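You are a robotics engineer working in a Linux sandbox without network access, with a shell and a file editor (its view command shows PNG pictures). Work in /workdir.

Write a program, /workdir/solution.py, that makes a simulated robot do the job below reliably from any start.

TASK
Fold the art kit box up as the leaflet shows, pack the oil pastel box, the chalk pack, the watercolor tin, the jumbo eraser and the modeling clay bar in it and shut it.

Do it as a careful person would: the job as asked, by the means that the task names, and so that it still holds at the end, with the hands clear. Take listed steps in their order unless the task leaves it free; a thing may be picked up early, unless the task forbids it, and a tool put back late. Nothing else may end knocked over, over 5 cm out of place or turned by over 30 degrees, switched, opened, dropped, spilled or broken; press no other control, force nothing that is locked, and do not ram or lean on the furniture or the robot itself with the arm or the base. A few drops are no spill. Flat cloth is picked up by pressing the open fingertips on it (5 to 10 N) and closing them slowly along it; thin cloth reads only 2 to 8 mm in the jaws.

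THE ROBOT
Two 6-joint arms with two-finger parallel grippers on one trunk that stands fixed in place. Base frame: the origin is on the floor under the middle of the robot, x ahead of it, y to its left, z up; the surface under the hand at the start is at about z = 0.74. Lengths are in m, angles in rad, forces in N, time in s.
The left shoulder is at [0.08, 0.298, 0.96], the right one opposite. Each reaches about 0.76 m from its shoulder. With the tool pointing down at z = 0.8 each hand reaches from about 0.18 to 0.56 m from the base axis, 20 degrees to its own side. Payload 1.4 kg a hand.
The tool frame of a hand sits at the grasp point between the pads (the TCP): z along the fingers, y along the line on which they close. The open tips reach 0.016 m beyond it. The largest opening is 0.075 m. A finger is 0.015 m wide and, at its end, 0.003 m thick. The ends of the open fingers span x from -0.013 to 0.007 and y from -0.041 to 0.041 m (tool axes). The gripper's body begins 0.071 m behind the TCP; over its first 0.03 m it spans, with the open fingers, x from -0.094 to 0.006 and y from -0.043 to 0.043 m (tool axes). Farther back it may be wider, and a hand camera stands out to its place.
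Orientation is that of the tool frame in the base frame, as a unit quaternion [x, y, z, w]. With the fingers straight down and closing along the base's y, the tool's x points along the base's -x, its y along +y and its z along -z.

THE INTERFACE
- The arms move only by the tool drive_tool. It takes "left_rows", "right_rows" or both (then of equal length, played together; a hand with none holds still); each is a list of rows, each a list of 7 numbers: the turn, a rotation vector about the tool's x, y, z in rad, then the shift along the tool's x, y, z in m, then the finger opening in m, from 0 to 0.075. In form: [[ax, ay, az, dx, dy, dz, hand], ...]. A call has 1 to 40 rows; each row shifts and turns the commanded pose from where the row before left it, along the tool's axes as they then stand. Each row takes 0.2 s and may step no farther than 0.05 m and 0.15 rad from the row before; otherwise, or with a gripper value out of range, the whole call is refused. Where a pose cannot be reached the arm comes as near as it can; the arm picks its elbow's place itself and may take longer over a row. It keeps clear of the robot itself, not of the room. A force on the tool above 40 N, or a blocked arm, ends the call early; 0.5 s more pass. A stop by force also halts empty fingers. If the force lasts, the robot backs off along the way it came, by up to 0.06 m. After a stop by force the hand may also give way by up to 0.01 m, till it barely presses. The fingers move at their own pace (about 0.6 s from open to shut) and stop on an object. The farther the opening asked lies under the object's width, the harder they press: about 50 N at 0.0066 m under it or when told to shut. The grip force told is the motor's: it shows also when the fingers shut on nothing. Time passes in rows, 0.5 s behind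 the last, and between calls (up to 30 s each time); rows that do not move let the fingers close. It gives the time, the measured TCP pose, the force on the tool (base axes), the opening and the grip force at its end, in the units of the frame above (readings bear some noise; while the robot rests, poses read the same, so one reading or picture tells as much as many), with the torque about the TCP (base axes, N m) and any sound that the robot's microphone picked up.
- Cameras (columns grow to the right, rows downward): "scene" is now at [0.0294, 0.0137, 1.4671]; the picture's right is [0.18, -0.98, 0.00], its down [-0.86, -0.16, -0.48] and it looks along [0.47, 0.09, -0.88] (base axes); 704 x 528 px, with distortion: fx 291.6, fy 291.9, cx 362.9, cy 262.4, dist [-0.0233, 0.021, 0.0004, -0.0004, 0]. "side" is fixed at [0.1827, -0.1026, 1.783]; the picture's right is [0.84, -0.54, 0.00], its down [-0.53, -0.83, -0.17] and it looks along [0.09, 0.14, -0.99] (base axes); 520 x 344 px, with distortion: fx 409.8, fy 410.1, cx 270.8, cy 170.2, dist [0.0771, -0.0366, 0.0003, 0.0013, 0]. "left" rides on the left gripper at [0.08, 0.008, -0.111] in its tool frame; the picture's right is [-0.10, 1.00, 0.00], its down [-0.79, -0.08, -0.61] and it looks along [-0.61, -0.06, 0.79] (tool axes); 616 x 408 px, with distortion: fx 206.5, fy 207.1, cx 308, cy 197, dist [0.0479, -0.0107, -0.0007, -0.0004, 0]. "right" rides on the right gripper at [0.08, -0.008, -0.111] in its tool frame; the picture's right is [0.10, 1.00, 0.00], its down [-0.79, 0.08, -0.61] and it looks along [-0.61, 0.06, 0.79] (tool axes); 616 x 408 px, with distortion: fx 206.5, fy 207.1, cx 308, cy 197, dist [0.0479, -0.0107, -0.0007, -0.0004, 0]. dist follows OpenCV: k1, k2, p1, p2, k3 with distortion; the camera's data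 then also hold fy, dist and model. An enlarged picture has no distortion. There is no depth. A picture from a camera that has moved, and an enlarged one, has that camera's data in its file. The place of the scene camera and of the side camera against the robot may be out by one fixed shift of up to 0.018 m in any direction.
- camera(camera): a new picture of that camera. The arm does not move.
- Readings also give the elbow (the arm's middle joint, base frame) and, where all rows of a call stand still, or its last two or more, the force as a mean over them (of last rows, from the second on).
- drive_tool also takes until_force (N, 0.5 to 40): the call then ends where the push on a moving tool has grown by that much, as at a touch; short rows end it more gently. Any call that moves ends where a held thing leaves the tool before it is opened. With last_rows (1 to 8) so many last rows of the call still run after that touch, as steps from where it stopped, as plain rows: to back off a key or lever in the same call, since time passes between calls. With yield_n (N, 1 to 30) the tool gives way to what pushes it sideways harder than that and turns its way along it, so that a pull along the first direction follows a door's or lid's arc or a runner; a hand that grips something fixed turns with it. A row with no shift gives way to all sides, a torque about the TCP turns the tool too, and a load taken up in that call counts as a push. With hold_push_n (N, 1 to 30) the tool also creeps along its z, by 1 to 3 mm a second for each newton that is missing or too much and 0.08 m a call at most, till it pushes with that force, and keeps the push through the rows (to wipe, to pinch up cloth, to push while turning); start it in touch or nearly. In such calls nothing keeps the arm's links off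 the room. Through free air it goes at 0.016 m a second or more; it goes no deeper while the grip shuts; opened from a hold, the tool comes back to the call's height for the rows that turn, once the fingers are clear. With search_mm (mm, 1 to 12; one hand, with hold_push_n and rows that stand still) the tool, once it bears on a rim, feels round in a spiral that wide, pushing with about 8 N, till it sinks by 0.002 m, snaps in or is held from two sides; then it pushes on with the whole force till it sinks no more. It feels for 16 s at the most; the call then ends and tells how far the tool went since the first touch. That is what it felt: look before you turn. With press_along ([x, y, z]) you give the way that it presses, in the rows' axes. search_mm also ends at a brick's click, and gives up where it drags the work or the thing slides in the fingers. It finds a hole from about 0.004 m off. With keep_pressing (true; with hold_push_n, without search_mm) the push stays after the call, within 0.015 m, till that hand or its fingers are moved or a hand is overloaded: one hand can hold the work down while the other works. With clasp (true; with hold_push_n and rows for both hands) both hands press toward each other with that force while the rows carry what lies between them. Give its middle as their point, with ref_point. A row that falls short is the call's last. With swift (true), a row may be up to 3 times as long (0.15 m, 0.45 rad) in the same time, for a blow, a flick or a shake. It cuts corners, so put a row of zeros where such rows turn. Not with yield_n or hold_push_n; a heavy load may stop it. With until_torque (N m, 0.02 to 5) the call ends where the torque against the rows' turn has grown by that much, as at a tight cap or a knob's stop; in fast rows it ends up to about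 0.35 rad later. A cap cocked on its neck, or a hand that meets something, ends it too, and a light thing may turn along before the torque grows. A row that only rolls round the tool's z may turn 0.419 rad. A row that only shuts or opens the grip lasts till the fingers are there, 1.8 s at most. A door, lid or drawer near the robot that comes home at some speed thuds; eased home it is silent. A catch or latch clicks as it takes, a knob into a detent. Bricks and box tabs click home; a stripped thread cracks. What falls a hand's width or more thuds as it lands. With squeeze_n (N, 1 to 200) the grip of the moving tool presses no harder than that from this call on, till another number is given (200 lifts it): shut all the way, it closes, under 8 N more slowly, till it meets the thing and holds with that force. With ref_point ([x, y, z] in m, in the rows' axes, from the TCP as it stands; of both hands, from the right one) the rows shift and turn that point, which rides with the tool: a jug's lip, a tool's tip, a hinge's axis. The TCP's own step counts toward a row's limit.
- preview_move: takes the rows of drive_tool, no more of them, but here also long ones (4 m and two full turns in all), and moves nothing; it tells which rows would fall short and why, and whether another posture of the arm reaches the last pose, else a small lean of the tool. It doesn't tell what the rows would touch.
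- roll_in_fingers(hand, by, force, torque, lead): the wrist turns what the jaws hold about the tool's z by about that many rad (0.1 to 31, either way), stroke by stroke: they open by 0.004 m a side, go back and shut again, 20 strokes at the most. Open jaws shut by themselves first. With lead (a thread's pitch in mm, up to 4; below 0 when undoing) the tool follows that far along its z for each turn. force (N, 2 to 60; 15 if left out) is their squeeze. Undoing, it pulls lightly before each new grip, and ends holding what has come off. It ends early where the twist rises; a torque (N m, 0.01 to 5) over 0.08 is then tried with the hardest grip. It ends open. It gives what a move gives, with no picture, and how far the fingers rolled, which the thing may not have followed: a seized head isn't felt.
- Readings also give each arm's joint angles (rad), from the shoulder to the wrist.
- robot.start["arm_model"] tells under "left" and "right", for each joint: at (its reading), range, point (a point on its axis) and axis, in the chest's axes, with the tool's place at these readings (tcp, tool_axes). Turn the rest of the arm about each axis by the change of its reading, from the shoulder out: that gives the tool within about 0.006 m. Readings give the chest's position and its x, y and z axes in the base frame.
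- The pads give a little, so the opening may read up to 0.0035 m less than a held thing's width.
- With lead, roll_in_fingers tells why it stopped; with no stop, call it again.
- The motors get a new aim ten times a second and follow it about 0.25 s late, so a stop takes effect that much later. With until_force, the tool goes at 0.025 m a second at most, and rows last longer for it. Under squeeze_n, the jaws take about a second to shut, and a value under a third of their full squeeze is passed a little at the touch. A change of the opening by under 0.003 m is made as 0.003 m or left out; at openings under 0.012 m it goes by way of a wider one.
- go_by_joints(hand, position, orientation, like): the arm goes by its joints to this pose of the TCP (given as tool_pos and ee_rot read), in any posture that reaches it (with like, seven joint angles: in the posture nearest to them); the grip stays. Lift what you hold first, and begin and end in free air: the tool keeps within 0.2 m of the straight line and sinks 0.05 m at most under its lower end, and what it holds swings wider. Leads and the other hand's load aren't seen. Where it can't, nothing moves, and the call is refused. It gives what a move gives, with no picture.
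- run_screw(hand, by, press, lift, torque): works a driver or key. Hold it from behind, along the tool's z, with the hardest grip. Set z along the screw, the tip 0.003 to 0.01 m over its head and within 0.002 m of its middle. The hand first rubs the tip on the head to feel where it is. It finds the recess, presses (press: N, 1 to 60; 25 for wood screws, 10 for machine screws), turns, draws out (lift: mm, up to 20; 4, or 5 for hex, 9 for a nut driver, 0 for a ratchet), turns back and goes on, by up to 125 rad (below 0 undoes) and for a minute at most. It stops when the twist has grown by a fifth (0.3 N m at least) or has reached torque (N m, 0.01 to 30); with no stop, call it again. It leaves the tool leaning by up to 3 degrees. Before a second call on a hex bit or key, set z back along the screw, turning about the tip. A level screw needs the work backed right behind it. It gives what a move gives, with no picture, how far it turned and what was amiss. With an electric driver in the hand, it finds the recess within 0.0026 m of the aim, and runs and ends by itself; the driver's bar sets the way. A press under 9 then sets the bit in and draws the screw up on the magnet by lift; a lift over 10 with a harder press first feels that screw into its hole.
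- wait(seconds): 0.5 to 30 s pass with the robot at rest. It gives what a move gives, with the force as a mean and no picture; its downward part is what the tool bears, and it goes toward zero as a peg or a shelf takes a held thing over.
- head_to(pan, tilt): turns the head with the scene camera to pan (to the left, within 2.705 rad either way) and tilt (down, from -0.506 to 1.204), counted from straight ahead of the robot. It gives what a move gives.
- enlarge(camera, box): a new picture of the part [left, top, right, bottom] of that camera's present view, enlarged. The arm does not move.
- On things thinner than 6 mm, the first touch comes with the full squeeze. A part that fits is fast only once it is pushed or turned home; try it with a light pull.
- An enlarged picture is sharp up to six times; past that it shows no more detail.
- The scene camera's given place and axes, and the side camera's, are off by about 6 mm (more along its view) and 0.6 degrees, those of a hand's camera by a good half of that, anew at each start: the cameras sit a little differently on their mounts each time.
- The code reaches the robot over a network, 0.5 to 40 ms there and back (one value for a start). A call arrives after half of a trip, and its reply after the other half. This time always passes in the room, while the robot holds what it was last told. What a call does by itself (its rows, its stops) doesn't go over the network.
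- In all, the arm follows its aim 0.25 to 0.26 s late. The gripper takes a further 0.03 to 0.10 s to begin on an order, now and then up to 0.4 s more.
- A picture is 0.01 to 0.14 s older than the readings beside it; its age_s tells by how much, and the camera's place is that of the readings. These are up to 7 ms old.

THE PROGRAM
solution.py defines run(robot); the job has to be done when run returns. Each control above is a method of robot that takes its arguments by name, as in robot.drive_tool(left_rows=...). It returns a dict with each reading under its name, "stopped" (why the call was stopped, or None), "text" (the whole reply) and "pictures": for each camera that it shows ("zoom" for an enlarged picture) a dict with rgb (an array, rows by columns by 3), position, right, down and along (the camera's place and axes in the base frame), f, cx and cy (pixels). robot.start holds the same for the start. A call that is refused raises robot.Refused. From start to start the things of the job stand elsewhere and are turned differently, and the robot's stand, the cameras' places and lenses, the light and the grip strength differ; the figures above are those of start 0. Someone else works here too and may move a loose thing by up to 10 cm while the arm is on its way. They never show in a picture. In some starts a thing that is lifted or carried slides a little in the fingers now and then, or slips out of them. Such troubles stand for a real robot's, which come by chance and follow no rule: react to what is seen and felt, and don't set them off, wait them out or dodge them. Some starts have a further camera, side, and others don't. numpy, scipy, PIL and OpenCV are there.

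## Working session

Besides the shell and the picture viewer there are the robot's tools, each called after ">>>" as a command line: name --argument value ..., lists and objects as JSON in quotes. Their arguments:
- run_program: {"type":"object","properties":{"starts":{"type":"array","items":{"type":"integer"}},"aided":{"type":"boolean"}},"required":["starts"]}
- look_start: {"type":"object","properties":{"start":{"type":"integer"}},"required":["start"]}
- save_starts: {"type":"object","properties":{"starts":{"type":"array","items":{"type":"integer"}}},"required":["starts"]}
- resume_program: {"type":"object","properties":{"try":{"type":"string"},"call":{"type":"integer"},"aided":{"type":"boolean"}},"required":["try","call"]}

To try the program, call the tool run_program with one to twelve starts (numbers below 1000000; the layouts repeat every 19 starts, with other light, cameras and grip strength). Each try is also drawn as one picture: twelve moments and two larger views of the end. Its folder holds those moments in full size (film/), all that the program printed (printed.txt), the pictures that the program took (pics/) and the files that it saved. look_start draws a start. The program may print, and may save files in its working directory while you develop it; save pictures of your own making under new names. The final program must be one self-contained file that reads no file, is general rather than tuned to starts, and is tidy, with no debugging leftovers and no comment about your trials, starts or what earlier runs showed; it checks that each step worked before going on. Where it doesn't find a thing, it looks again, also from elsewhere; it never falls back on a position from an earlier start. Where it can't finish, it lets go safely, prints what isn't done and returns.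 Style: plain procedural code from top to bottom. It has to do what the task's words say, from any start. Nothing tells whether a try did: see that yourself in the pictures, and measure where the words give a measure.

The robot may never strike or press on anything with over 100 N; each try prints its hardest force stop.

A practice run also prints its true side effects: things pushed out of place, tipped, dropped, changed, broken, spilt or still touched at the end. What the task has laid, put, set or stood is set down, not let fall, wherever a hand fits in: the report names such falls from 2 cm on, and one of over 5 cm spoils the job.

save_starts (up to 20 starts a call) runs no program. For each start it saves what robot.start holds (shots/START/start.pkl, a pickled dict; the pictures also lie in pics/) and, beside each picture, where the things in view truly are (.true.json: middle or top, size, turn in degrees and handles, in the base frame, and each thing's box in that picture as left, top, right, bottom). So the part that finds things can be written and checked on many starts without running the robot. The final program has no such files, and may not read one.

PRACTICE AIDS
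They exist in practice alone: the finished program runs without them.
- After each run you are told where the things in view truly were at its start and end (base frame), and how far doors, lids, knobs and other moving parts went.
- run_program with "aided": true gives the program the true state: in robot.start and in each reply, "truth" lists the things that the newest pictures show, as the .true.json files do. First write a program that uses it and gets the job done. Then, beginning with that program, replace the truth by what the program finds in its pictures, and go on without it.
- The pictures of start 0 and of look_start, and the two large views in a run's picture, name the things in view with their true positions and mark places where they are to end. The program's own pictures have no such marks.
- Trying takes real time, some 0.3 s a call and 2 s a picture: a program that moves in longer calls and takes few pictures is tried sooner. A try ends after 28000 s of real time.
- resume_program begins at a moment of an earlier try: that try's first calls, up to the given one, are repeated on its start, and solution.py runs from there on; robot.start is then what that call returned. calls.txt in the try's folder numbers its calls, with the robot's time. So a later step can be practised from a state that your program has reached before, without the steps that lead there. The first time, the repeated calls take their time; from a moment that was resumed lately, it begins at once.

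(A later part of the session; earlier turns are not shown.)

```bash
cd /workdir; sed -n 325,369p src/c_move.py; sed -n 1,22p src/f_pack.py; cat src/z_dev.py | head -120
```

```text
    free = (np.minimum(room_around(c[0]), trunk_gap(c[1])) > clear) & (over_table > 0.015) & (off_box > 0.012)
    return dict(R=R[good[free]], spot=spot[good[free], :3], cost=cost[good[free]], balls=c[:, free])


def reachable(ways):
    """Those of the ways (cost, hand, stops by stage) that the arm can go, the best first, with the arm's balls."""
    rated = []
    for cost, hand, stops in ways:
        p = stacked([p for stage in stops.values() for p in stage])
        q = np.array([joints_for(hand, p['T']), joints_told(hand, p)])
        room = margin(q).min()
        if room > 0.03:
            c = balls(hand, q, p['w'])
            gap = min(room_around(c[0]).min(), trunk_gap(c[1]).min())
            cost += 10 * max(0.15 - room, 0) + 100 * max(0.015 - gap, 0) + 80 * max(overreach(hand, q).max() - 0.095, 0)
            rated += [(cost + whim(), hand, stops, c)] * int(gap > 0.005)
    if not rated:
        raise NoPosture('no posture found')
    return sorted(rated, key=lambda way: way[0])


def choose(ways, spots, force, cloud, in_line):
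    """Of these ways the best one, with a hold of the other hand that keeps clear and, if asked, is in line with its push."""
    best, options = (1e3,), {}
    for cost, hand, stops, c in reachable(ways)[:40]:
        if hand not in options:
            options[hand] = holds(OTHER[hand], spots, force, cloud)
        hold, push = options[hand], stops['push'][-1]
        aside = np.abs((hold['spot'] - in_box(carry(push['T'], push['at']))) @ unit(np.cross(Z, force))) if in_line else 0
        costs = cost + hold['cost'] + (aside / 35) ** 2 + 1e3 * (aside > 36)
        unlike = np.unique(c[1, :, 0].round(3), axis=0, return_index=True)[1]
        for part in np.array_split(np.argsort(costs)[:3000], 6):
            total = costs[part]
            for i, told in grid(sorted(unlike, key=lambda i: i * 0.618 % 1), [0, 1]):
                part, total = part[total < best[0]], total[total < best[0]]
                if len(part):
                    gap = arm_gap(hold['balls'][told, part], c[told, i])
                    total = np.maximum(total, costs[part] + 100 * np.maximum(0.022 + 0.005 * S['failures'] - gap, 0) + 1e3 * (gap < 0.01))
            if len(part) and total.min() < best[0]:
                k = part[total.argmin()]
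                best = (total.min(), hand, stops, hold['spot'][k], hold['R'][k])
    if len(best) == 1:
        raise NoPosture('no posture found')
    return best



# ---------------------------------------------------------------- sliding things over the table

def drag(spots, shift, push, hover=0):
    """Press the shut fingers on one of these spots, or hold them so high over it, and draw them along by `shift`."""
    ways, cloud = [], box_cloud(S['angles'])
    for hand in HANDS:
        options = holds(hand, spots, -push * Z, cloud, 0.006)
        for k in range(0, len(options['cost']), len(options['cost']) // 120 + 1):
            spot, R = options['spot'][k] + (hover + S['floor'][hand]) * Z, options['R'][k]
            pull = push * (0.4 * unit(shift) - Z)
            ways.append((options['cost'][k], hand, dict(
                near=[stop(spot + (14 + hover) * Z, R)], land=[stop(spot + z * Z, R) for z in (9, 6.5, 4, 1.5, -1)],
                pull=[stop(spot, R, force=-push * Z), stop(spot, R, force=pull), stop(spot + shift, R, force=pull)],
                leave=[stop(spot + shift, R, force=-push * Z), stop(spot + shift, R),
                       stop(spot + shift - hover * unit(shift) + (15 + hover) * Z, R)])))
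    _, hand, way, _ = reachable(ways)[0]
    travel({hand: way['near'][0], OTHER[hand]: parked(OTHER[hand])})
    rehearse({hand: way['land'] + way['pull']})
    move(hand, *way['land'], *way['pull'], *way['leave'], step=8)


# ================================================================ DEV ONLY
import pickle, time, copy, base64, zlib
RESUME = None
np.set_printoptions(precision=3, suppress=True, linewidth=200)
LOG = []; _out = []
def print(*a):
    _out.append(' '.join(str(x) for x in a)); open('out.txt', 'w').write('\n'.join(_out) + '\n')
NAMES = {'left side': 'far', 'right side': 'near', 'left front ear': 'far front', 'right front ear': 'near front', 'left back ear': 'far back',
         'right back ear': 'near back', 'front wall': 'front', 'wall top': 'top', 'inner wall': 'inner', 'back wall': 'back', 'lid': 'lid',
         'left lid wing': 'far wing', 'right lid wing': 'near wing', 'lid flap': 'flap'}
TRUTH = {}; TRUE = {n: 0 for n in NAMES.values()}
def note(name, r, kw):
    for t in r.get('truth') or []:
        n = t['name'].replace('art kit box ', ''); TRUTH[n] = t
        if n in NAMES and not S.get('mock'): TRUE[NAMES[n]] = t['now']
    LOG.append(dict(real=time.time(), name=name, kw=kw, told={h: T.copy() for h, T in S.get('told', {}).items()}, r={k: v for k, v in r.items() if k != 'pictures'}))
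    odd = [l for l in r.get('text', '').split('\n') if any(w in l for w in ('sound', 'click', 'thud', 'heard', 'out of reach', 'left the tool'))]
    if odd and name != 'start': print('   !', len(LOG) - 1, [l[:150] for l in odd])
_call = call
def snapshot(): return copy.deepcopy({k: v for k, v in S.items() if k not in ('robot', 'reading', 'scene', 'side', 'spy')})
def call(name, **kw):
    if name == 'preview_move': return _call(name, **kw)
    LOG[-1]['S'] = snapshot(); LOG[-1]['TRUE'] = dict(TRUE)
    if S['reading']['time'] > LIMIT: raise SystemError('time cap')
    r = _call(name, **kw); note(name, r, kw); return r
LIMIT = 1600
VIEWS = []
_take_view = take_view
def take_view(camera, points):
    v = _take_view(camera, points); r = LOG[-1]['r']
    VIEWS.append(dict({k: x for k, x in v.items() if k not in ('light', 'rgb')}, png=cv2.imencode('.png', v['rgb'])[1], log=len(LOG) - 1))
    return v
def true_box():
    if 'mockbox' in S: return S['mockbox']
    t = TRUTH['art kit box']; a = [np.radians(t['yaw'] - 180)]
    T = {t['name'].replace('art kit box ', ''): t for t in LOG[-1]['r'].get('truth') or []}
    if 'right side' in T: a.append(np.arctan2(-T['right side']['axis'][0], T['right side']['axis'][1]))
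    if 'front wall' in T: a.append(np.arctan2(T['front wall']['axis'][1], T['front wall']['axis'][0]))
    return pose(turn(2, np.angle(np.exp(1j * np.array(a)).sum())), [*t['centre'][:2], 0.74])
def true_look(cam='side'):
    call('camera', camera=cam); S['box'] = true_box(); S['angles'] = dict(TRUE)
def felt(h):
    q = joints_for(h, read_pose(h)); tau = STIFFNESS * (joints_for(h, S['told'][h]) - q - LAG * S['slip'][h])
    pts, ax, T = chain(h, q); J = np.cross(ax, carry(T, S['aim'][h]['at']) - pts); W = 1 / (STIFFNESS * LAG)
    return S['box'][:3, :3].T @ np.linalg.lstsq(J * W[:, None], tau * W, rcond=None)[0]
def ints(a): return '[' + ' '.join(f'{x:.0f}' for x in a) + ']'
def st(tag, hands=HANDS):
    r = S['reading']; s = f"{len(LOG)-1} {tag}"
    for h in hands:
        d = S['aim'][h]; c = in_box(carry(d['T'], d['at']))
        if np.abs(c[:2]).max() < 380 and c[2] < 180 or len(hands) == 1:
            s += f" |{h[0]} {ints(fingertip(h))} e{ints(fingertip(h) - c)} F{ints(felt(h))} w{r[h + '_gripper_width'] * 1000:.0f}"
    T = {t['name'].replace('art kit box ', ''): t for t in LOG[-1]['r'].get('truth') or []}; b = T.get('art kit box')
    if b and hands: s += f" |box {ints(in_box(b['centre']))} {b['yaw'] - 180:.0f} {b['tilt']}"
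    seen = S.setdefault('seen', {}); ch = {n: a for n, a in TRUE.items() if abs(a - seen.get(n, 0)) > 0.9}; seen.update(ch)
    print(s, ' '.join(f"{n.replace(' ', '_')}={a:.0f}" for n, a in ch.items()))
def bp():
    P = true_box(); return f"box {P[0,3]:.3f} {P[1,3]:.3f} {np.degrees(np.arctan2(P[1,0], P[0,0])):.0f} " + ' '.join(f"{n.replace(' ', '_')}={a:.0f}" for n, a in TRUE.items() if abs(a) > 0.9)
def resync(h):
    start_from_reading(h); C = S['told'][h]
    call('go_by_joints', hand=h, position=C[:3, 3].tolist(), orientation=Rotation.from_matrix(C[:3, :3]).as_quat().tolist(), like=np.insert(joints_for(h, C), 2, 0).tolist())
def dev_begin(robot):
    note('start', robot.start, {})
    if RESUME:
        state, true = pickle.loads(zlib.decompress(base64.b64decode(RESUME))); S.update(dict(mat={}, match=0.8, failures=0, adrift=False, missed=set(), skew=dict.fromkeys(HANDS, np.eye(4)), dice=np.random.default_rng(0)) | state, robot=robot); TRUE.update(true); call('wait', seconds=0.5) if 0 else None
        S['reading'] = robot.start if 'left_tool_pos' in robot.start else robot.wait(seconds=0.5)
    else: begin(robot)
def project(p, P):
    d = np.asarray(P, float) - p['position']; z = d @ p['along']; x = d @ p['right'] / z; y = d @ p['down'] / z
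    return np.stack([p['cx'] + p['f'] * x, p['cy'] + p.get('fy', p['f']) * y], -1)
def zoom(cam, P=(0, 0, 20), half=0.2):
    p = S.get(cam) if cam == 'side' or cam == 'scene' else None
    p = S[cam] = p or call('camera', camera=cam)['pictures'][cam]; P = in_room(P); u, v = project(p, P)
    w = half * p['f'] / ((P - p['position']) @ p['along']); H, W = p['rgb'].shape[:2]; h = w * H / W
    u = np.clip(u, w, W - w); v = np.clip(v, h, H - h)
    return call('enlarge', camera=cam, box=[int(u - w), int(v - h), int(u + w), int(v + h)])
def run(robot):
    dev_begin(robot)
    try: main()
    except Trouble as e: print('TROUBLE', len(LOG) - 1, e)
    except Exception:
        import traceback; print('CRASH', traceback.format_exc()[-900:])
    save(); print('end t', S['reading']['time'])
    if TRUTH: print(bp(), where())
def where():
    return {n.split()[-2]: ints(np.array(t['centre'][:2]) * 1000) for n, t in TRUTH.items() if n in SUPPLIES or n in ('art kit box', 'supplies mat')}
def item_error(name):
    if name not in TRUTH: return ''
    t = TRUTH[name]; T = S['supplies'][name]; g = S['box'][:2, 3] - true_box()[:2, 3]
    return f"err {ints(1000 * (T[:2, 3] - t['centre'][:2] - g))} {(np.degrees(np.arctan2(T[1, 0], T[0, 0])) - t['yaw'] + 90) % 180 - 90:.0f}"
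_look = look
def look(names=(), expected={}):
    t0 = time.time(); old = dict(S['angles']); oldbox = S['box']; n = len(VIEWS)
    try: _look(names, expected)
    except Trouble:
        if not TRUTH: raise
        print('LOOK FAILED')
    LOOKS.append(dict(views=(n, len(VIEWS)), old=old, names=names, expected=expected, oldbox=oldbox, box=S['box'], angles=dict(S['angles']), true=dict(TRUE), truebox=true_box() if TRUTH else None, gauge=S.get('gauge')))
    B = S['box']; s = f"look {len(LOOKS) - 1} @{len(LOG) - 1} m{S.get('match', 0):.2f} {B[0,3]:.3f} {B[1,3]:.3f} {np.degrees(np.arctan2(B[1,0], B[0,0])):.0f} "
    s += ' '.join(f"{n.replace(' ', '_')}={a:.0f}" + (f"({TRUE[n]:.0f})" if TRUTH else '') for n, a in S['angles'].items() if n != 'floor' and (abs(a - old[n]) > 5 or n in expected or TRUTH and abs(a - TRUE[n]) > 5))
    if TRUTH:
        d = np.linalg.inv(S['gauge'] @ true_box()) @ B; s += f" | err {ints(d[:2, 3] * 1000)} {np.degrees(d[1, 0]):.1f}"
        if CRUTCH:
            bad = {n: a for n, a in TRUE.items() if abs(a - S['angles'][n]) > CRUTCH}; S['angles'].update(bad)
            if bad or np.abs(d[:2, 3]).max() > 0.008: s += ' CRUTCH'; S['box'] = S['gauge'] @ true_box()
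    print(s)
LOOKS = []; CRUTCH = 0
_calibrate = calibrate
def calibrate():
    _calibrate(); print('calibrated t', S['reading']['time'], 'leaflet', S['leaflet'][:2, 3], round(np.degrees(S['leaflet'][1, 0])))
    if TRUTH:
        S['gauge'] = S['box'] @ np.linalg.inv(true_box()); print(where(), 'gauge', ints(1000 * (S['box'] - true_box())[:2, 3]))
_find = find_supplies
def find_supplies(names, elsewhere):
    found = _find(names, elsewhere); print('found', len(LOG) - 1, {n.split()[-2]: ints(1000 * T[:2, 3]) + item_error(n) for n, T in found.items()}, 'missing', set(names) - set(found)); return found
def save():
    LOG[-1]['S'] = snapshot(); LOG[-1]['TRUE'] = dict(TRUE)
    for n, x in (('log', LOG), ('views', VIEWS), ('looks', LOOKS)): pickle.dump(x, open(n + '.pkl', 'wb'))
```

```bash
cd /workdir; for n in 38 39 43 49 53 54 61 41 44 55 56; do echo "##### $n"; grep -A2 "^== .* near wing {'near wing': 99}" runs/107_start$n/out.txt | grep "^plan" | cut -c1-150;  grep "^look.* near_wing" runs/107_start$n/out.txt | cut -c1-130 | head -4; done; awk '/^== 952.9/,/^look 30/' runs/107_start56/out.txt | cut -c1-250
```

```text
##### 38
plan 2.01 right [-164 -161 204] [[0.2, -0.97, -0.15], [0.05, 0.16, -0.99]] [-50. -20.   3.] [[-0.94, 0.33, -0.11], [0.07, -0.12, -0.99]]
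plan 3.55 right [-177 -154 198] [[0.43, -0.88, 0.18], [0.25, -0.08, -0.97]] [-50.  10.   3.] [[-0.94, 0.32, -0.09], [-0.0, -0.28, -0.96]]
plan 2.95 right [-164 -164 203] [[0.2, -0.97, -0.16], [0.05, 0.18, -0.98]] [-50. -20.   3.] [[-0.95, 0.29, -0.13], [-0.0, -0.41, -0.91]]
look 23 @295 m0.91 0.416 -0.090 -28 near_wing=72(70) | err [-1 1] -0.0
look 24 @305 m0.92 0.423 -0.090 -24 near_wing=71(70) | err [-1 0] -0.4
look 25 @315 m0.92 0.424 -0.091 -23 near_wing=70(70) | err [-1 1] -0.1
look 27 @331 m0.94 0.432 -0.080 -31 back=36(36) near_wing=100(97) | err [-1 -0] -0.4
##### 39
plan 1.99 right [-164 -178 200] [[0.2, -0.95, -0.25], [0.05, 0.26, -0.96]] [-50. -50.   3.] [[-0.53, 0.77, -0.34], [-0.0, -0.41, -0.91]]
plan 1.9 right [-164 -167 202] [[0.2, -0.96, -0.18], [0.05, 0.19, -0.98]] [-50. -50.   3.] [[-0.53, 0.77, -0.34], [-0.0, -0.41, -0.91]]
plan 2.11 right [-166 -150 200] [[0.18, -0.98, 0.13], [0.1, -0.11, -0.99]] [-50. -20.   3.] [[-0.96, 0.25, -0.16], [-0.0, -0.53, -0.85]]
plan 2.86 right [-178 -185 184] [[-0.41, 0.91, -0.1], [0.29, 0.03, -0.96]] [-50.  10.   3.] [[-0.5, -0.86, -0.14], [0.07, 0.12, -0.99]]
look 23 @304 m0.91 0.416 -0.083 -27 near_wing=72(71) near_back=78(91) | err [-0 1] -0.1
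look 25 @320 m0.97 0.421 -0.096 -33 back=26(25) near_wing=69(67) | err [-1 -0] 0.3
look 27 @341 m0.89 0.423 -0.094 -30 back=31(27) lid=12(16) near_wing=64(71) | err [-1 0] -0.2
look 31 @375 m0.98 0.444 -0.072 -9 back=35(35) near_wing=47(46) near_back=84(84) | err [-1 0] -0.2
##### 43
plan 1.78 right [-164 -178 199] [[0.2, -0.95, -0.24], [0.05, 0.26, -0.96]] [-50. -50.   3.] [[-0.93, -0.34, -0.14], [0.12, 0.07, -0.99]]
look 22 @286 m0.93 0.409 -0.087 -26 lid=17(19) near_wing=72(70) | err [-0 1] 0.2
look 24 @302 m0.93 0.427 -0.079 -31 back=34(34) lid=25(25) near_wing=102(97) | err [0 1] -0.2
##### 49
plan 1.79 right [-164 -170 202] [[0.2, -0.96, -0.19], [0.05, 0.21, -0.98]] [-50. -50.   3.] [[-1.0, -0.01, -0.07], [0.07, -0.12, -0.99]]
plan 4.31 right [-164 -161 203] [[0.2, -0.97, -0.14], [0.05, 0.15, -0.99]] [-50. -50.   3.] [[0.46, 0.79, -0.41], [-0.2, -0.35, -0.91]]
plan 3.08 right [-167 -178 181] [[-0.15, 0.97, -0.18], [0.15, -0.16, -0.98]] [-50.  10.   3.] [[-0.16, 0.98, -0.09], [0.12, -0.07, -0.99]]
plan 7.2 right [-166 -183 184] [[-0.17, 0.99, -0.02], [0.12, -0.0, -0.99]] [-50.  10.   3.] [[-0.93, -0.34, -0.14], [0.12, 0.07, -0.99]]
look 22 @293 m0.95 0.411 -0.086 -28 near_wing=73(71) | err [0 -1] 0.6
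look 23 @303 m0.94 0.411 -0.086 -28 back=28(28) near_wing=56(56) | err [-0 -1] 0.6
look 25 @324 m0.94 0.416 -0.083 -24 back=31(31) near_wing=69(71) | err [-0 -0] 0.3
look 29 @353 m0.98 0.467 -0.079 -8 near_wing=56(56) | err [-1 -0] 0.3
##### 53
plan 1.79 right [-173 -170 200] [[0.48, -0.87, -0.11], [0.13, 0.19, -0.97]] [-50. -50.   3.] [[-0.93, -0.35, -0.09], [0.12, -0.07, -0.99]]
plan 4.09 right [-178 -194 178] [[-0.41, 0.91, -0.05], [0.29, 0.08, -0.95]] [-50.  10.   3.] [[-0.94, -0.35, -0.02], [0.07, -0.12, -0.99]]
look 32 @365 m0.92 0.408 -0.101 -25 near_wing=77(70) near_back=84(90) | err [1 2] -0.2
look 33 @371 m0.93 0.417 -0.099 -31 near_wing=77(70) | err [1 0] -0.1
look 34 @381 m0.98 0.422 -0.077 -13 back=30(30) near_wing=45(44) | err [1 1] -0.3
look 36 @397 m0.94 0.431 -0.096 -23 near_wing=72(70) | err [-0 1] 0.0
##### 54
plan 1.83 right [-162 -178 203] [[0.21, -0.88, -0.43], [-0.0, 0.44, -0.9]] [-50. -50.   3.] [[-0.5, 0.86, -0.12], [-0.0, -0.14, -0.99]]
look 20 @277 m0.92 0.410 -0.093 -26 near_wing=72(70) | err [-1 0] 0.6
look 22 @293 m0.97 0.416 -0.081 -35 near_wing=101(98) | err [-1 -1] 0.3
##### 61
plan 2.0 right [-164 -180 198] [[0.2, -0.95, -0.24], [0.05, 0.26, -0.96]] [ 0. 10.  3.] [[-0.97, 0.03, -0.24], [0.24, 0.14, -0.96]]
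look 23 @307 m0.93 0.406 -0.087 -29 near_wing=72(70) | err [0 -1] -0.2
look 25 @323 m0.95 0.422 -0.078 -34 back=34(34) near_wing=102(97) | err [0 -1] -0.3
##### 41
plan 4.45 right [-166 -195 183] [[-0.17, 0.98, 0.07], [0.12, 0.09, -0.99]] [-50.  10.   3.] [[-0.78, 0.6, -0.17], [-0.0, -0.28, -0.96]]
look 31 @398 m0.93 0.429 -0.077 -24 near_wing=70(69) | err [1 0] -0.1
look 36 @426 m0.96 0.424 -0.113 5 near_wing=100(98) | err [-0 1] -0.4
##### 44
plan 7.47 right [-161 -213 186] [[0.98, -0.15, -0.09], [0.0, 0.51, -0.86]] [  0. -50.   3.] [[-0.93, -0.34, -0.13], [0.14, 0.0, -0.99]]
look 27 @343 m0.89 0.388 -0.086 -24 near_wing=64(64) near_front=90(-73) near_back=73(85) | err [-0 -0] 0.1
look 29 @359 m0.96 0.371 -0.081 -36 back=34(34) lid=24(24) near_wing=104(97) near_front=90(-85) near_back=73(84) | err [-0 -0] 0.4
look 30 @365 m0.93 0.392 -0.080 -24 near_wing=104(97) near_front=90(-74) near_back=73(84) | err [-1 -0] 0.6
##### 55
plan 2.52 right [-178 -187 185] [[-0.41, 0.91, -0.07], [0.29, 0.06, -0.96]] [-50. -20.   3.] [[-0.97, 0.03, -0.24], [0.24, 0.14, -0.96]]
look 29 @349 m0.95 0.411 -0.081 -25 near_wing=76(70) near_front=90(-107) | err [-0 0] -0.5
look 30 @355 m0.94 0.437 -0.077 -16 near_wing=76(70) near_front=90(-90) | err [-1 -0] 0.1
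look 31 @365 m0.96 0.440 -0.075 -15 near_wing=100(98) near_front=90(-87) | err [-0 -0] 0.0
##### 56
plan 3.1 right [-166 -156 199] [[0.18, -0.98, 0.09], [0.1, -0.07, -0.99]] [-50. -20.   3.] [[-0.96, 0.25, -0.16], [-0.0, -0.53, -0.85]]
plan 1.79 right [-164 -164 203] [[0.2, -0.97, -0.16], [0.05, 0.17, -0.98]] [-50. -50.   3.] [[-1.0, -0.01, -0.07], [0.07, -0.12, -0.99]]
plan 2.72 right [-164 -162 204] [[0.2, -0.97, -0.15], [0.05, 0.17, -0.98]] [-50. -50.   3.] [[-1.0, -0.01, -0.07], [0.07, -0.12, -0.99]]
plan 3.99 right [-166 -150 201] [[0.18, -0.98, 0.12], [0.1, -0.11, -0.99]] [-50.  10.   3.] [[-0.03, 0.81, -0.58], [-0.32, -0.56, -0.77]]
plan 3.52 right [-166 -146 200] [[0.18, -0.97, 0.14], [0.1, -0.13, -0.99]] [-50.  10.   3.] [[-0.03, 0.81, -0.58], [-0.32, -0.56, -0.77]]
look 24 @310 m0.94 0.412 -0.079 -25 far_back=80(85) near_wing=66(70) | err [0 0] -0.6
look 25 @324 m0.96 0.418 -0.061 -8 back=30(30) far_back=77(83) near_wing=40(40) | err [-1 0] -0.2
look 28 @351 m0.98 0.429 -0.076 -20 far_back=78(90) near_wing=70(70) near_back=83(90) | err [0 1] -0.6
look 30 @367 m0.95 0.416 -0.080 -27 back=27(27) lid=17(17) far_back=78(83) near_wing=66(66) | err [1 1] -0.6
== 952.9 near wing {'near wing': 99} 1s
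plan 1.79 right [-164 -164 203] [[0.2, -0.97, -0.16], [0.05, 0.17, -0.98]] [-50. -50.   3.] [[-1.0, -0.01, -0.07], [0.07, -0.12, -0.99]]
360 push |l [-52 -53 4] e[-2 -3 -0] F[-2 1 -19] w0 |r [-151 -156 168] e[1 -1 -1] F[-0 0 0] w20 |box [7 4 1] -28 0 far_back=86
361 fold |l [-51 -53 4] e[-1 -3 -1] F[-2 1 -19] w0 |r [-79 -179 160] e[5 2 2] F[-1 -0 -0] w0 |box [6 6 1] -26 0 far_back=83 near_back=83 back=27 lid=17
363 off |l [-53 -50 13] e[-3 0 -1] F[0 -0 -0] w0 |box [6 6 1] -26 0 near_wing=66
look 30 @367 m0.95 0.416 -0.080 -27 back=27(27) lid=17(17) far_back=78(83) near_wing=66(66) | err [1 1] -0.6
```

```bash
cd /workdir; cat src/b_box.py | head -70; for n in 38 39 43 49 53 54 61 41 44 55 56; do echo "##### $n"; awk '/^== .* near wing \{.near wing.: 99/{p=1} p{print} /^look/{p=0}' runs/107_start$n/out.txt | grep -v "^==" | sed 's/|l [^|]*|r/|r/' | cut -c1-150; done | head -150
```

```text
# ---------------------------------------------------------------- the box
# Box frame: origin under the middle of the floor, u along the front wall and away from the robot,
# v toward the front wall, z up. Lengths in this frame are in mm.

CARD = 3.0
SIDE_U, FRONT_V, EAR_V, WALL = 111.2, 91.6, 88.2, 53.1


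def mirrored(half):
    return half + [(-u, v) for u, v in half[::-1]]


def blank():
    """Panels of the flat blank: name -> (parent, point on the crease, way out from it, outline)."""
    panels = {
        'floor': (None, (0, 0), U, mirrored([(111.2, -91.6), (111.2, 91.6)])),
        'front': ('floor', (0, 91.6), V, mirrored([(112, 91.6), (112, 144.7)])),
        'top': ('front', (0, 144.7), V, mirrored([(108.5, 144.7), (108.5, 151.1)])),
        'inner': ('top', (0, 151.1), V, mirrored([(108.3, 151.1), (105.5, 201.3), (78, 201.3), (76.5, 204.3),
                                                  (45.5, 204.3), (44, 201.3)])),
        'back': ('floor', (0, -91.6), -V, mirrored([(111, -144.8), (111, -91.6)])),
        'lid': ('back', (0, -144.8), -V, mirrored([(107, -317.5), (107, -144.8)])),
        'flap': ('lid', (0, -317.5), -V, mirrored([(90.3, -361.7), (102, -317.5)]))}
    for side, s in (('far', 1), ('near', -1)):
        wall = [(111.2, -88.2), (163.8, -88.2), (163.8, 88.2), (111.2, 88.2)]
        wing = [(107, -310), (151.5, -293), (151.5, -200), (139, -177), (127, -161), (117, -154), (107, -151)]
        ear = [(114.5, 88.2), (162.3, 88.2), (162.3, 127), (152, 147.5), (114.5, 147.5)]
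        panels[side] = ('floor', (s * 111.2, 0), s * U, [(s * u, v) for u, v in wall])
        panels[side + ' wing'] = ('lid', (s * 107, 0), s * U, [(s * u, v) for u, v in wing])
        for end, e in (('front', 1), ('back', -1)):
            panels[f'{side} {end}'] = (side, (0, e * 88.2), e * V, [(s * u, e * v) for u, v in ear])
    return panels


PANELS = blank()


def panel_frames(angles):
    """For crease angles in degrees: where each panel has gone from the flat blank, in the box frame."""
    frames = {}
    for name, (parent, point, out, _) in PANELS.items():
        R = turn(int(out[0] != 0), np.radians(angles.get(name, 0)) * (out[1] - out[0]))
        hinge = np.array([*point, CARD / 2])
        frames[name] = frames[parent] @ pose(R, hinge - R @ hinge) if parent else np.eye(4)
    return frames


def inside(outline, points):
    a = np.array(outline, float)
    b = np.roll(a, -1, 0)
    u, v = points[..., :1], points[..., 1:2]
    spans = (a[:, 1] > v) != (b[:, 1] > v)
    cut = a[:, 0] + (v - a[:, 1]) * (b[:, 0] - a[:, 0]) / (b[:, 1] - a[:, 1] + 1e-9)
    return (spans & (u < cut)).sum(-1) % 2 == 1


def panel_points(name, step=8):
    a = np.array(PANELS[name][3], float)
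    grid = np.mgrid[a[:, 0].min() + 1:a[:, 0].max():step, a[:, 1].min() + 1:a[:, 1].max():step].reshape(2, -1).T
    rim = [np.linspace(p, q, int(np.linalg.norm(q - p) / step) + 2) for p, q in zip(a, np.roll(a, -1, 0))]
    flat = np.concatenate([grid[inside(a, grid)], *rim])
    return np.c_[flat, np.full(len(flat), CARD / 2)]


PANEL_POINTS = {name: panel_points(name) for name in PANELS}



def blank_map():
##### 38
plan 2.01 right [-164 -161 204] [[0.2, -0.97, -0.15], [0.05, 0.16, -0.99]] [-50. -20.   3.] [[-0.94, 0.33, -0.11], [0.07, -0.12, -0.99]]
298 push |r [-153 -155 166] e[-1 -1 -5] F[-1 -0 3] w20 |box [-8 -3 1] -28 0 lid=24
299 fold |r [-92 -178 153] e[-8 0 -7] F[4 0 -0] w0 |box [-2 2 1] -23 0 lid=28
301 off |l [-52 -21 8] e[-2 -1 -6] F[0 -0 1] w0 |box [-2 2 1] -23 0 
look 24 @305 m0.92 0.423 -0.090 -24 near_wing=71(70) | err [-1 0] -0.4
plan 3.55 right [-177 -154 198] [[0.43, -0.88, 0.18], [0.25, -0.08, -0.97]] [-50.  10.   3.] [[-0.94, 0.32, -0.09], [-0.0, -0.28, -0.96]]
308 push |r [-155 -148 163] e[-1 0 -5] F[0 -0 -0] w34 |box [-8 -1 1] -23 0 lid=26
309 fold |r [-84 -178 152] e[-0 -4 -6] F[2 1 -0] w42 |box [-0 4 1] -17 0 near_back=84 lid=34 near_wing=77
311 off |l [-51 7 11] e[-1 -3 -4] F[0 0 1] w0 |box [-6 -3 1] -22 0 near_back=86 near_wing=70
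look 25 @315 m0.92 0.424 -0.091 -23 near_wing=70(70) | err [-1 1] -0.1
plan 2.95 right [-164 -164 203] [[0.2, -0.97, -0.16], [0.05, 0.18, -0.98]] [-50. -20.   3.] [[-0.95, 0.29, -0.13], [-0.0, -0.41, -0.91]]
324 push |r [-153 -158 166] e[-1 -2 -4] F[-0 -0 2] w20 |box [-7 -3 1] -31 0 
325 fold |r [-91 -184 153] e[-7 -3 -5] F[5 2 -3] w5 |box [-6 -1 1] -30 0 back=33 lid=36 near_wing=172
327 off |l [-55 -24 9] e[-5 -4 -5] F[1 0 -1] w0 |box [-7 -2 1] -30 0 far_back=85 back=36 near_wing=97
look 27 @331 m0.94 0.432 -0.080 -31 back=36(36) near_wing=100(97) | err [-1 -0] -0.4
##### 39
plan 1.99 right [-164 -178 200] [[0.2, -0.95, -0.25], [0.05, 0.26, -0.96]] [-50. -50.   3.] [[-0.53, 0.77, -0.34], [-0.0, -0.41, -0.91]]
313 push |r [-149 -167 166] e[3 0 -1] F[-1 -0 1] w20 |box [2 -2 1] -34 0 
314 fold |r [-75 -192 153] e[8 -1 -0] F[-6 -6 9] w0 |box [3 -0 1] -32 0 far_back=82 near_back=83 back=26 lid=16
316 off |l [-55 -50 4] e[-5 0 -8] F[0 0 1] w0 |box [3 -0 1] -33 0 back=25 near_wing=67
look 25 @320 m0.97 0.421 -0.096 -33 back=26(25) near_wing=69(67) | err [-1 -0] 0.3
plan 1.9 right [-164 -167 202] [[0.2, -0.96, -0.18], [0.05, 0.19, -0.98]] [-50. -50.   3.] [[-0.53, 0.77, -0.34], [-0.0, -0.41, -0.91]]
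334 push |r [-147 -158 169] e[5 1 1] F[-1 0 1] w20 |box [2 -2 1] -32 0 far_back=85
335 fold |r [-75 -181 161] e[9 2 5] F[-3 -3 5] w0 |box [3 0 1] -30 0 far_back=82 near_back=83 back=27 lid=16 near_wing=71
337 off |l [-50 -52 8] e[-0 -2 -4] F[0 -0 -1] w0 |box [3 0 1] -30 0 
look 27 @341 m0.89 0.423 -0.094 -30 back=31(27) lid=12(16) near_wing=64(71) | err [-1 0] -0.2
plan 2.11 right [-166 -150 200] [[0.18, -0.98, 0.13], [0.1, -0.11, -0.99]] [-50. -20.   3.] [[-0.96, 0.25, -0.16], [-0.0, -0.53, -0.85]]
367 push |r [-146 -152 166] e[6 -1 0] F[-2 1 3] w20 |box [2 -4 1] -25 0 far_back=85 near_back=86 back=43
368 fold |r [-77 -186 154] e[6 -10 -2] F[-7 -1 7] w4 |box [10 12 1] -9 0 far_back=84 near_back=84 back=32 near_wing=24
370 off |l [-51 -18 7] e[-1 2 -6] F[1 -1 -1] w0 |box [9 11 1] -9 0 back=35 near_wing=46
look 31 @375 m0.98 0.444 -0.072 -9 back=35(35) near_wing=47(46) near_back=84(84) | err [-1 0] -0.2
plan 2.86 right [-178 -185 184] [[-0.41, 0.91, -0.1], [0.29, 0.03, -0.96]] [-50.  10.   3.] [[-0.5, -0.86, -0.14], [0.07, 0.12, -0.99]]
400 push |r [-149 -177 154] e[5 -0 -1] F[0 -0 -1] w34 |box [2 -3 1] -16 0 
401 fold |r [-82 -202 139] e[1 -3 -2] F[4 3 -3] w5 |box [6 0 1] -13 0 lid=23 near_wing=172
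403 off |l [-52 12 4] e[-2 2 -8] F[0 -0 -0] w0 |box [6 0 1] -13 0 near_wing=98
look 35 @407 m0.98 0.470 -0.078 -13 near_wing=99(98) | err [-1 -1] -0.2
##### 43
plan 1.78 right [-164 -178 199] [[0.2, -0.95, -0.24], [0.05, 0.26, -0.96]] [-50. -50.   3.] [[-0.93, -0.34, -0.14], [0.12, 0.07, -0.99]]
295 push |r [-152 -167 166] e[0 1 -0] F[-0 0 -1] w20 |box [5 5 1] -32 0 
296 fold |r [-89 -194 150] e[-5 -3 -2] F[5 3 -4] w5 |box [6 5 1] -31 0 far_back=84 near_back=85 back=33 lid=32 near_wing=172
298 off |l [-51 -51 9] e[-1 -1 -3] F[0 -0 -1] w0 |box [6 5 1] -31 0 back=34 near_wing=97
look 24 @302 m0.93 0.427 -0.079 -31 back=34(34) lid=25(25) near_wing=102(97) | err [0 1] -0.2
##### 49
plan 1.79 right [-164 -170 202] [[0.2, -0.96, -0.19], [0.05, 0.21, -0.98]] [-50. -50.   3.] [[-1.0, -0.01, -0.07], [0.07, -0.12, -0.99]]
296 push |r [-152 -161 164] e[-0 -0 -4] F[-1 -0 2] w20 |box [3 5 1] -28 0 lid=21
297 fold |r [-78 -183 158] e[6 3 2] F[-2 -2 2] w0 |box [3 5 1] -28 0 far_back=84 near_back=84 back=28 lid=18
299 off |l [-56 -54 8] e[-6 -4 -3] F[1 0 1] w0 |box [3 5 1] -28 0 near_wing=56
look 23 @303 m0.94 0.411 -0.086 -28 back=28(28) near_wing=56(56) | err [-0 -1] 0.6
plan 4.31 right [-164 -161 203] [[0.2, -0.97, -0.14], [0.05, 0.15, -0.99]] [-50. -50.   3.] [[0.46, 0.79, -0.41], [-0.2, -0.35, -0.91]]
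317 push |r [-153 -152 164] e[-1 1 -5] F[-1 -1 3] w20 |box [3 5 1] -28 0 far_back=86 near_back=86 back=42
318 fold |r [-90 -185 151] e[-6 -7 -8] F[4 2 -1] w43 |box [7 9 1] -23 0 far_back=83 near_back=84 back=27 lid=35 near_wing=84
320 off |l [-55 -53 5] e[-5 -3 -6] F[0 1 3] w0 |box [7 9 1] -23 0 back=31 near_wing=71
look 25 @324 m0.94 0.416 -0.083 -24 back=31(31) near_wing=69(71) | err [-0 -0] 0.3
plan 3.08 right [-167 -178 181] [[-0.15, 0.97, -0.18], [0.15, -0.16, -0.98]] [-50.  10.   3.] [[-0.16, 0.98, -0.09], [0.12, -0.07, -0.99]]
343 push |r [-154 -183 144] e[-2 -1 -4] F[-1 -0 3] w20 |box [5 4 1] -8 0 
344 fold |r [-63 -213 147] e[20 -10 14] F[-4 0 1] w2 |box [6 5 1] -8 0 lid=25 near_wing=56
   ! 345 ["right hand out of reach, approached as far as the arm can: row 5 (row 5: the arm would meet the robot's body; short by 0.008 m and 0.0 rad)
346 off |l [-55 10 5] e[-5 -0 -6] F[0 -0 -1] w0 |box [6 5 1] -8 0 
rehearsal travel no way for the arms: right hand would fall short: row 2, 3, 4, 5, 6, 7, 8, 9, 10, 11, 12, 13, 14, 15, 16, 17, 18 (row 2: the arm woul
   ! 347 ['left hand out of reach, approached as far as the arm can: row 6 (row 6: joint 4 at its end (1 is at the shoulder); short by 0.019 m and 0.0
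   ! 349 ["right hand out of reach, approached as far as the arm can: row 1 (row 1: the arm would meet the robot's body; short by 0.004 m and 0.0 rad)
look 29 @353 m0.98 0.467 -0.079 -8 near_wing=56(56) | err [-1 -0] 0.3
plan 7.2 right [-166 -183 184] [[-0.17, 0.99, -0.02], [0.12, -0.0, -0.99]] [-50.  10.   3.] [[-0.93, -0.34, -0.14], [0.12, 0.07, -0.99]]
362 push |r [-152 -180 150] e[-0 1 -1] F[-0 0 0] w20 |box [4 4 1] -15 0 lid=24
363 fold |r [-84 -205 135] e[-1 -1 -1] F[1 -0 2] w5 |box [7 7 1] -13 0 near_wing=172
   ! 364 ["right hand out of reach, approached as far as the arm can: row 5 (row 5: the arm would meet the robot's body; short by 0.019 m and 0.0 rad)
365 off |l [-54 11 7] e[-4 1 -5] F[0 -0 0] w0 |box [7 7 1] -13 0 back=32 near_wing=98
look 31 @371 m0.97 0.458 -0.076 -13 near_wing=100(98) | err [-1 -0] 0.6
##### 53
plan 1.79 right [-173 -170 200] [[0.48, -0.87, -0.11], [0.13, 0.19, -0.97]] [-50. -50.   3.] [[-0.93, -0.35, -0.09], [0.12, -0.07, -0.99]]
374 push |r [-155 -153 168] e[-1 2 -1] F[1 0 -1] w34 |box [1 -10 1] -32 0 
375 fold |r [-91 -192 149] e[-8 -13 -9] F[7 4 -6] w2 |box [-4 10 1] -14 0 far_back=85 near_back=84 back=26 near_wing=22
377 off |l [-52 -46 8] e[-2 4 -7] F[-0 -0 1] w0 |box [-6 11 1] -14 0 back=30 near_wing=44
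look 34 @381 m0.98 0.422 -0.077 -13 back=30(30) near_wing=45(44) | err [1 1] -0.3
plan 4.09 right [-178 -194 178] [[-0.41, 0.91, -0.05], [0.29, 0.08, -0.95]] [-50.  10.   3.] [[-0.94, -0.35, -0.02], [0.07, -0.12, -0.99]]
414 push |r [-153 -182 147] e[1 2 -3] F[-1 -1 2] w34 |box [0 -11 1] -21 0 
415 fold |r [-84 -208 130] e[-1 -2 -5] F[-2 -3 7] w5 |box [4 -8 1] -18 0 lid=27 near_wing=172
417 off |l [-51 12 10] e[-1 2 -5] F[0 -0 0] w0 |box [3 -8 1] -18 0 back=29 near_wing=98
look 40 @421 m0.98 0.466 -0.075 -16 near_wing=103(98) | err [0 1] 0.2
##### 54
plan 1.83 right [-162 -178 203] [[0.21, -0.88, -0.43], [-0.0, 0.44, -0.9]] [-50. -50.   3.] [[-0.5, 0.86, -0.12], [-0.0, -0.14, -0.99]]
286 push |r [-152 -165 172] e[1 -5 -1] F[-0 0 0] w20 |box [-9 -3 1] -35 0 
287 fold |r [-91 -190 159] e[-7 -5 -2] F[4 2 -3] w5 |box [-8 -1 1] -35 0 back=38 lid=28 near_wing=172
289 off |l [-53 -49 9] e[-3 1 -6] F[-0 -0 2] w0 |box [-8 -1 1] -35 0 near_wing=98
look 22 @293 m0.97 0.416 -0.081 -35 near_wing=101(98) | err [-1 -1] 0.3
##### 61
plan 2.0 right [-164 -180 198] [[0.2, -0.95, -0.24], [0.05, 0.26, -0.96]] [ 0. 10.  3.] [[-0.97, 0.03, -0.24], [0.24, 0.14, -0.96]]
316 push |r [-151 -171 160] e[1 -3 -5] F[-1 -1 5] w20 |box [2 6 1] -35 0 
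317 fold |r [-85 -196 147] e[-1 -3 -4] F[1 -1 3] w4 |box [5 5 1] -33 0 back=33 near_wing=171
319 off |l [-4 6 -1] e[-4 -4 -12] F[0 0 0] w0 |box [5 5 1] -33 0 near_wing=97
look 25 @323 m0.95 0.422 -0.078 -34 back=34(34) near_wing=102(97) | err [0 -1] -0.3
##### 41
plan 4.45 right [-166 -195 183] [[-0.17, 0.98, 0.07], [0.12, 0.09, -0.99]] [-50.  10.   3.] [[-0.78, 0.6, -0.17], [-0.0, -0.28, -0.96]]
419 push |r [-155 -184 149] e[-3 6 -1] F[-1 -2 6] w20 |box [19 -2 1] -360 0 
420 fold |r [-83 -210 133] e[-1 1 1] F[-0 -1 2] w3 |box [24 3 1] -355 0 near_wing=172
422 off |l [-49 11 19] e[1 1 5] F[-0 -1 -1] w0 |box [24 3 1] -355 0 near_wing=98
look 36 @426 m0.96 0.424 -0.113 5 near_wing=100(98) | err [-0 1] -0.4
##### 44
plan 7.47 right [-161 -213 186] [[0.98, -0.15, -0.09], [0.0, 0.51, -0.86]] [  0. -50.   3.] [[-0.93, -0.34, -0.13], [0.14, 0.0, -0.99]]
352 push |r [-154 -179 164] e[3 -4 -3] F[-0 0 0] w46 |box [7 12 1] -35 0 
353 fold |r [-90 -203 149] e[-6 -8 -6] F[4 1 0] w5 |box [7 12 1] -35 0 far_back=84 near_back=84 back=33 lid=29 near_wing=172
355 off |l [-1 -47 4] e[-1 3 -8] F[0 -0 0] w0 |box [7 12 1] -35 0 near_wing=97
look 29 @359 m0.96 0.371 -0.081 -36 back=34(34) lid=24(24) near_wing=104(97) near_front=90(-85) near_back=73(84) | err [-0 -0] 0.4
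##### 55
plan 2.52 right [-178 -187 185] [[-0.41, 0.91, -0.07], [0.29, 0.06, -0.96]] [-50. -20.   3.] [[-0.97, 0.03, -0.24], [0.24, 0.14, -0.96]]
358 push |r [-154 -178 152] e[-1 -0 -5] F[-1 -2 4] w34 |box [-4 3 1] -16 0 
359 fold |r [-87 -201 136] e[-4 -1 -6] F[0 -2 3] w6 |box [-3 5 1] -14 0 back=38 lid=18 near_wing=172
361 off |l [-51 -20 6] e[-1 -0 -5] F[0 -0 -0] w0 |box [-3 5 1] -14 0 near_front=-87 near_wing=98
look 31 @365 m0.96 0.440 -0.075 -15 near_wing=100(98) near_front=90(-87) | err [-0 -0] 0.0
##### 56
plan 3.1 right [-166 -156 199] [[0.18, -0.98, 0.09], [0.1, -0.07, -0.99]] [-50. -20.   3.] [[-0.96, 0.25, -0.16], [-0.0, -0.53, -0.85]]
313 push |r [-151 -157 164] e[1 -0 -1] F[-0 0 1] w20 |box [7 4 1] -25 0 lid=26
314 fold |r [-80 -195 150] e[4 -14 -4] F[4 4 -3] w2 |box [6 24 1] -8 0 far_back=83 near_back=82 back=28 near_wing=18
316 off |l [-58 -16 8] e[-8 4 -6] F[1 -0 0] w0 |box [6 24 1] -8 0 back=30 near_wing=40
look 25 @324 m0.96 0.418 -0.061 -8 back=30(30) far_back=77(83) near_wing=40(40) | err [-1 0] -0.2
plan 1.79 right [-164 -164 203] [[0.2, -0.97, -0.16], [0.05, 0.17, -0.98]] [-50. -50.   3.] [[-1.0, -0.01, -0.07], [0.07, -0.12, -0.99]]
360 push |r [-151 -156 168] e[1 -1 -1] F[-0 0 0] w20 |box [7 4 1] -28 0 far_back=86
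361 fold |r [-79 -179 160] e[5 2 2] F[-1 -0 -0] w0 |box [6 6 1] -26 0 far_back=83 near_back=83 back=27 lid=17
363 off |l [-53 -50 13] e[-3 0 -1] F[0 -0 -0] w0 |box [6 6 1] -26 0 near_wing=66
look 30 @367 m0.95 0.416 -0.080 -27 back=27(27) lid=17(17) far_back=78(83) near_wing=66(66) | err [1 1] -0.6
plan 2.72 right [-164 -162 204] [[0.2, -0.97, -0.15], [0.05, 0.17, -0.98]] [-50. -50.   3.] [[-1.0, -0.01, -0.07], [0.07, -0.12, -0.99]]
381 push |r [-151 -155 167] e[1 -1 -3] F[-1 -0 2] w20 |box [7 4 1] -26 0 far_back=85 near_back=85 back=41
382 fold |r [-78 -179 159] e[6 1 1] F[-2 -1 2] w0 |box [7 5 1] -25 0 far_back=83 near_back=83 back=28 lid=18 near_wing=70
384 off |l [-59 -49 6] e[-9 1 -8] F[0 1 4] w0 |box [7 5 1] -25 0 near_wing=62
look 32 @388 m0.95 0.416 -0.078 -25 back=28(28) lid=17(17) far_back=78(83) near_wing=62(62) | err [-1 1] -0.3
plan 3.99 right [-166 -150 201] [[0.18, -0.98, 0.12], [0.1, -0.11, -0.99]] [-50.  10.   3.] [[-0.03, 0.81, -0.58], [-0.32, -0.56, -0.77]]
402 push |r [-153 -152 165] e[-1 -1 -2] F[-0 -0 0] w20 |box [7 4 1] -25 0 far_back=85 near_back=85 back=42
403 fold |r [-80 -177 157] e[3 -1 1] F[-1 -1 0] w0 |box [7 4 1] -24 0 near_back=83 lid=18 near_wing=70
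405 off |l [-55 8 13] e[-5 -2 -2] F[0 1 2] w0 |box [7 4 1] -24 0 back=28 near_wing=64
look 34 @409 m0.96 0.417 -0.078 -25 back=27(28) lid=17(16) far_back=78(83) near_wing=64(64) | err [0 1] -0.7
plan 3.52 right [-166 -146 200] [[0.18, -0.97, 0.14], [0.1, -0.13, -0.99]] [-50.  10.   3.] [[-0.03, 0.81, -0.58], [-0.32, -0.56, -0.77]]
424 push |r [-152 -150 165] e[0 -1 -2] F[-0 0 1] w20 |box [7 4 1] -24 0 far_back=85 near_back=85 back=42
425 fold |r [-78 -178 158] e[5 -4 1] F[-5 -2 4] w0 |box [11 6 1] -21 0 near_back=83 lid=18 near_wing=70
427 off |l [-54 10 15] e[-4 -0 1] F[-0 1 2] w0 |box [11 6 1] -21 0 back=28 near_wing=64
look 36 @431 m0.95 0.421 -0.076 -22 back=27(28) lid=18(17) far_back=78(85) near_wing=64(64) | err [0 1] -0.6
```

```bash
cd /workdir; grep -n "BALLS\|TIP" -A0 src/a_arm.py; sed -n '/^BALLS/,/^RADII/p' src/a_arm.py; ls runs/107_start56 runs/107_start56/film; for n in 38 39 43 49 53 54 61 41 44 55 56 48; do awk '/^== .* far wing \{.far wing.: 99/{p=1} p{print} /^look/{p=0}' runs/107_start$n/out.txt | grep "^plan\|fold" | sed 's/|l [^|]*|r/|r/' | cut -c1-130; done; ls runs | tail -60 | tr '\n' ' '
```

```text
24:TIP = np.array([0.001, 0, 0.016])                           # end of the shut fingers, tool axes
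--
30:BALLS = np.array([
--
40:MIRROR = np.r_[np.ones(len(BALLS)), -np.ones((BALLS[:, 5] > 0).sum())]
41:BALLS = np.r_[BALLS, BALLS[BALLS[:, 5] > 0]]
42:RADII = BALLS[:, 4] / 1000
--
154:    c = np.broadcast_to(BALLS[:, 1:4] / 1000, q.shape[:-1] + (len(BALLS), 3)).copy()
155:    c[..., 1] = (c[..., 1] + (BALLS[:, 5] == 2) * np.asarray(opening)[..., None] / 2) * MIRROR
156:    return carry(links[..., BALLS[:, 0].astype(int), :, :], c)
--
163:    hand, upper = BALLS[:, 0] < 2, BALLS[:, 0] == 3
BALLS = np.array([
    (0, 4, 4, 14, 5, 2), (0, 3, 2, -15, 6, 2), (0, 6, 6, -35, 9, 2), (0, -33, -1, -32, 11, 2),
    (0, -55, 1, -43, 10, 2), (0, -77, 4, -54, 8, 2), (0, -68, 47, -70, 8, 1), (0, -22, 48, -69, 7, 1),
    (0, -99, 7, -65, 6, 2), (0, 8, 19, -59, 5, 2), (0, -91, 44, -70, 7, 1), (0, -45, 51, -70, 10, 1),
    (0, 0, 46, -67, 5, 1), (0, -44, 0, -100, 26, 0), (0, -46, 0, -159, 36, 0), (0, 92, 0, -122, 17, 0),
    (0, 52, 0, -113, 15, 0), (1, 15, 0, 8, 59, 0), (1, 15, 0, 80, 38, 0), (1, -72, 0, 88, 28, 0),
    (1, -62, 0, 51, 33, 0), (1, -82, 24, 77, 16, 1), (1, -36, 17, 90, 20, 1), (1, -39, 14, 29, 24, 1),
    (1, -77, 18, 50, 19, 1), (2, -59, 10, 243, 46, 1), (2, -55, 0, 181, 41, 0), (2, -58, 0, 111, 41, 0),
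    (2, -74, 0, 65, 54, 0), (2, -20, 0, 4, 65, 0), (2, -43, 40, 29, 50, 1), (2, 13, 24, -10, 44, 1),
    (3, -3, 0, 182, 65, 0), (3, 0, 0, 110, 58, 0), (3, 0, 0, 55, 55, 0), (3, 0, 0, 0, 55, 0)], float)
MIRROR = np.r_[np.ones(len(BALLS)), -np.ones((BALLS[:, 5] > 0).sum())]
BALLS = np.r_[BALLS, BALLS[BALLS[:, 5] > 0]]
RADII = BALLS[:, 4] / 1000
runs/107_start56:
calls.txt
film
film.png
log.pkl
looks.pkl
out.txt
pics
printed.txt
solution.py
views.pkl

runs/107_start56/film:
00_0s.png
01_38s.png
02_77s.png
03_129s.png
04_195s.png
05_279s.png
06_398s.png
07_560s.png
08_767s.png
09_901s.png
10_1057s.png
11_1185s.png
plan 1.81 right [162 -175 203] [[-0.21, -0.89, -0.41], [-0.0, 0.42, -0.91]] [-50. -50.   3.] [[-0.51, 0.82, -0.24], [-0.0, -0.28, 
279 fold |r [96 -187 160] e[12 -3 -0] F[-3 1 -1] w7 |box [-6 -5 1] -28 0 back=44 lid=23 far_wing=158
plan 1.64 right [162 -181 201] [[-0.21, -0.87, -0.44], [0.0, 0.45, -0.89]] [ 0. 10.  3.] [[0.18, 0.95, -0.27], [-0.0, -0.28, -0.96
288 fold |r [93 -193 158] e[9 -5 0] F[-2 2 -3] w3 |box [-1 -5 1] -27 0 far_wing=172
plan 1.62 right [162 -176 204] [[-0.21, -0.88, -0.42], [-0.0, 0.43, -0.9]] [ 0. 10.  3.] [[-0.93, 0.3, -0.21], [0.14, -0.24, -0.96
270 fold |r [88 -188 162] e[4 -4 1] F[-2 1 -1] w5 |box [2 1 1] -25 0 far_wing=170
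plan 1.55 right [162 -169 205] [[-0.21, -0.9, -0.38], [0.0, 0.39, -0.92]] [  0. -20.   3.] [[-0.48, 0.83, -0.28], [0.14, -0.24, -0
277 fold |r [93 -181 161] e[9 -2 -2] F[-3 -0 1] w5 |box [2 3 1] -28 0 back=44 far_wing=172
plan 1.85 right [162 -167 205] [[-0.21, -0.9, -0.37], [0.0, 0.38, -0.92]] [ 0. 10.  3.] [[-0.19, 0.9, -0.4], [-0.0, -0.41, -0.91]]
349 fold |r [89 -180 164] e[5 -2 0] F[-2 1 -0] w6 |box [-4 -12 1] -26 0 far_wing=164
plan 1.85 right [162 -174 204] [[-0.21, -0.89, -0.41], [0.0, 0.42, -0.91]] [-50. -50.   3.] [[-0.51, 0.82, -0.24], [-0.0, -0.28, -
261 fold |r [92 -189 165] e[8 -6 3] F[-2 2 -3] w5 |box [-8 -5 1] -25 0 back=46 lid=21 far_wing=171
plan 1.47 right [162 -175 203] [[-0.21, -0.89, -0.41], [0.0, 0.42, -0.91]] [  0. -20.   3.] [[-0.48, 0.83, -0.28], [0.14, -0.24, -
291 fold |r [94 -187 160] e[10 -4 -1] F[-3 1 -1] w5 |box [2 3 1] -28 0 back=42 far_wing=172
plan 1.32 right [162 -203 194] [[-0.21, -0.8, -0.56], [-0.0, 0.58, -0.82]] [  0. -50.   3.] [[-0.9, -0.35, -0.26], [0.28, 0.0, -0.
376 fold |r [85 -206 150] e[1 -3 -0] F[-2 1 -0] w5 |box [17 5 1] -27 0 back=44 lid=13 far_wing=172 flap=-4
plan 1.44 right [162 -183 201] [[-0.21, -0.87, -0.46], [-0.0, 0.47, -0.88]] [  0. -50.   3.] [[-0.73, -0.63, -0.27], [0.24, 0.14, 
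327 fold |r [94 -195 157] e[10 -5 -1] F[-3 2 -2] w5 |box [9 7 1] -23 0 far_wing=172
plan 1.67 right [162 -195 197] [[-0.21, -0.83, -0.52], [0.0, 0.54, -0.84]] [ 0. 10.  3.] [[-0.91, -0.32, -0.27], [0.24, 0.14, -0.9
333 fold |r [93 -200 150] e[9 -2 -4] F[-3 -0 1] w5 |box [-8 -1 1] -24 0 back=43 far_wing=166
plan 1.52 right [162 -167 206] [[-0.21, -0.9, -0.38], [-0.0, 0.38, -0.92]] [  0. -20.   3.] [[-0.9, 0.35, -0.26], [0.28, 0.0, -0.9
294 fold |r [94 -182 164] e[10 -5 0] F[-3 1 -2] w4 |box [6 2 1] -25 0 far_wing=172
094_start9 095_start9 096_start9 097_start9 098_start9 099_start9 100_start9 101_start9 102_start9 103_start0 103_start1 103_start11 103_start13 103_start14 103_start16 103_start17 103_start2 103_start3 103_start5 103_start7 103_start8 104_start19 104_start20 104_start22 104_start25 104_start28 104_start29 104_start31 104_start33 104_start34 104_start35 104_start37 104_start42 105_start0 105_start10 105_start13 105_start14 105_start15 105_start16 105_start18 105_start3 105_start4 105_start6 105_start7 105_start9 106_start5 106_start8 106_start9 107_start38 107_start39 107_start41 107_start43 107_start44 107_start48 107_start49 107_start53 107_start54 107_start55 107_start56 107_start61 
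```

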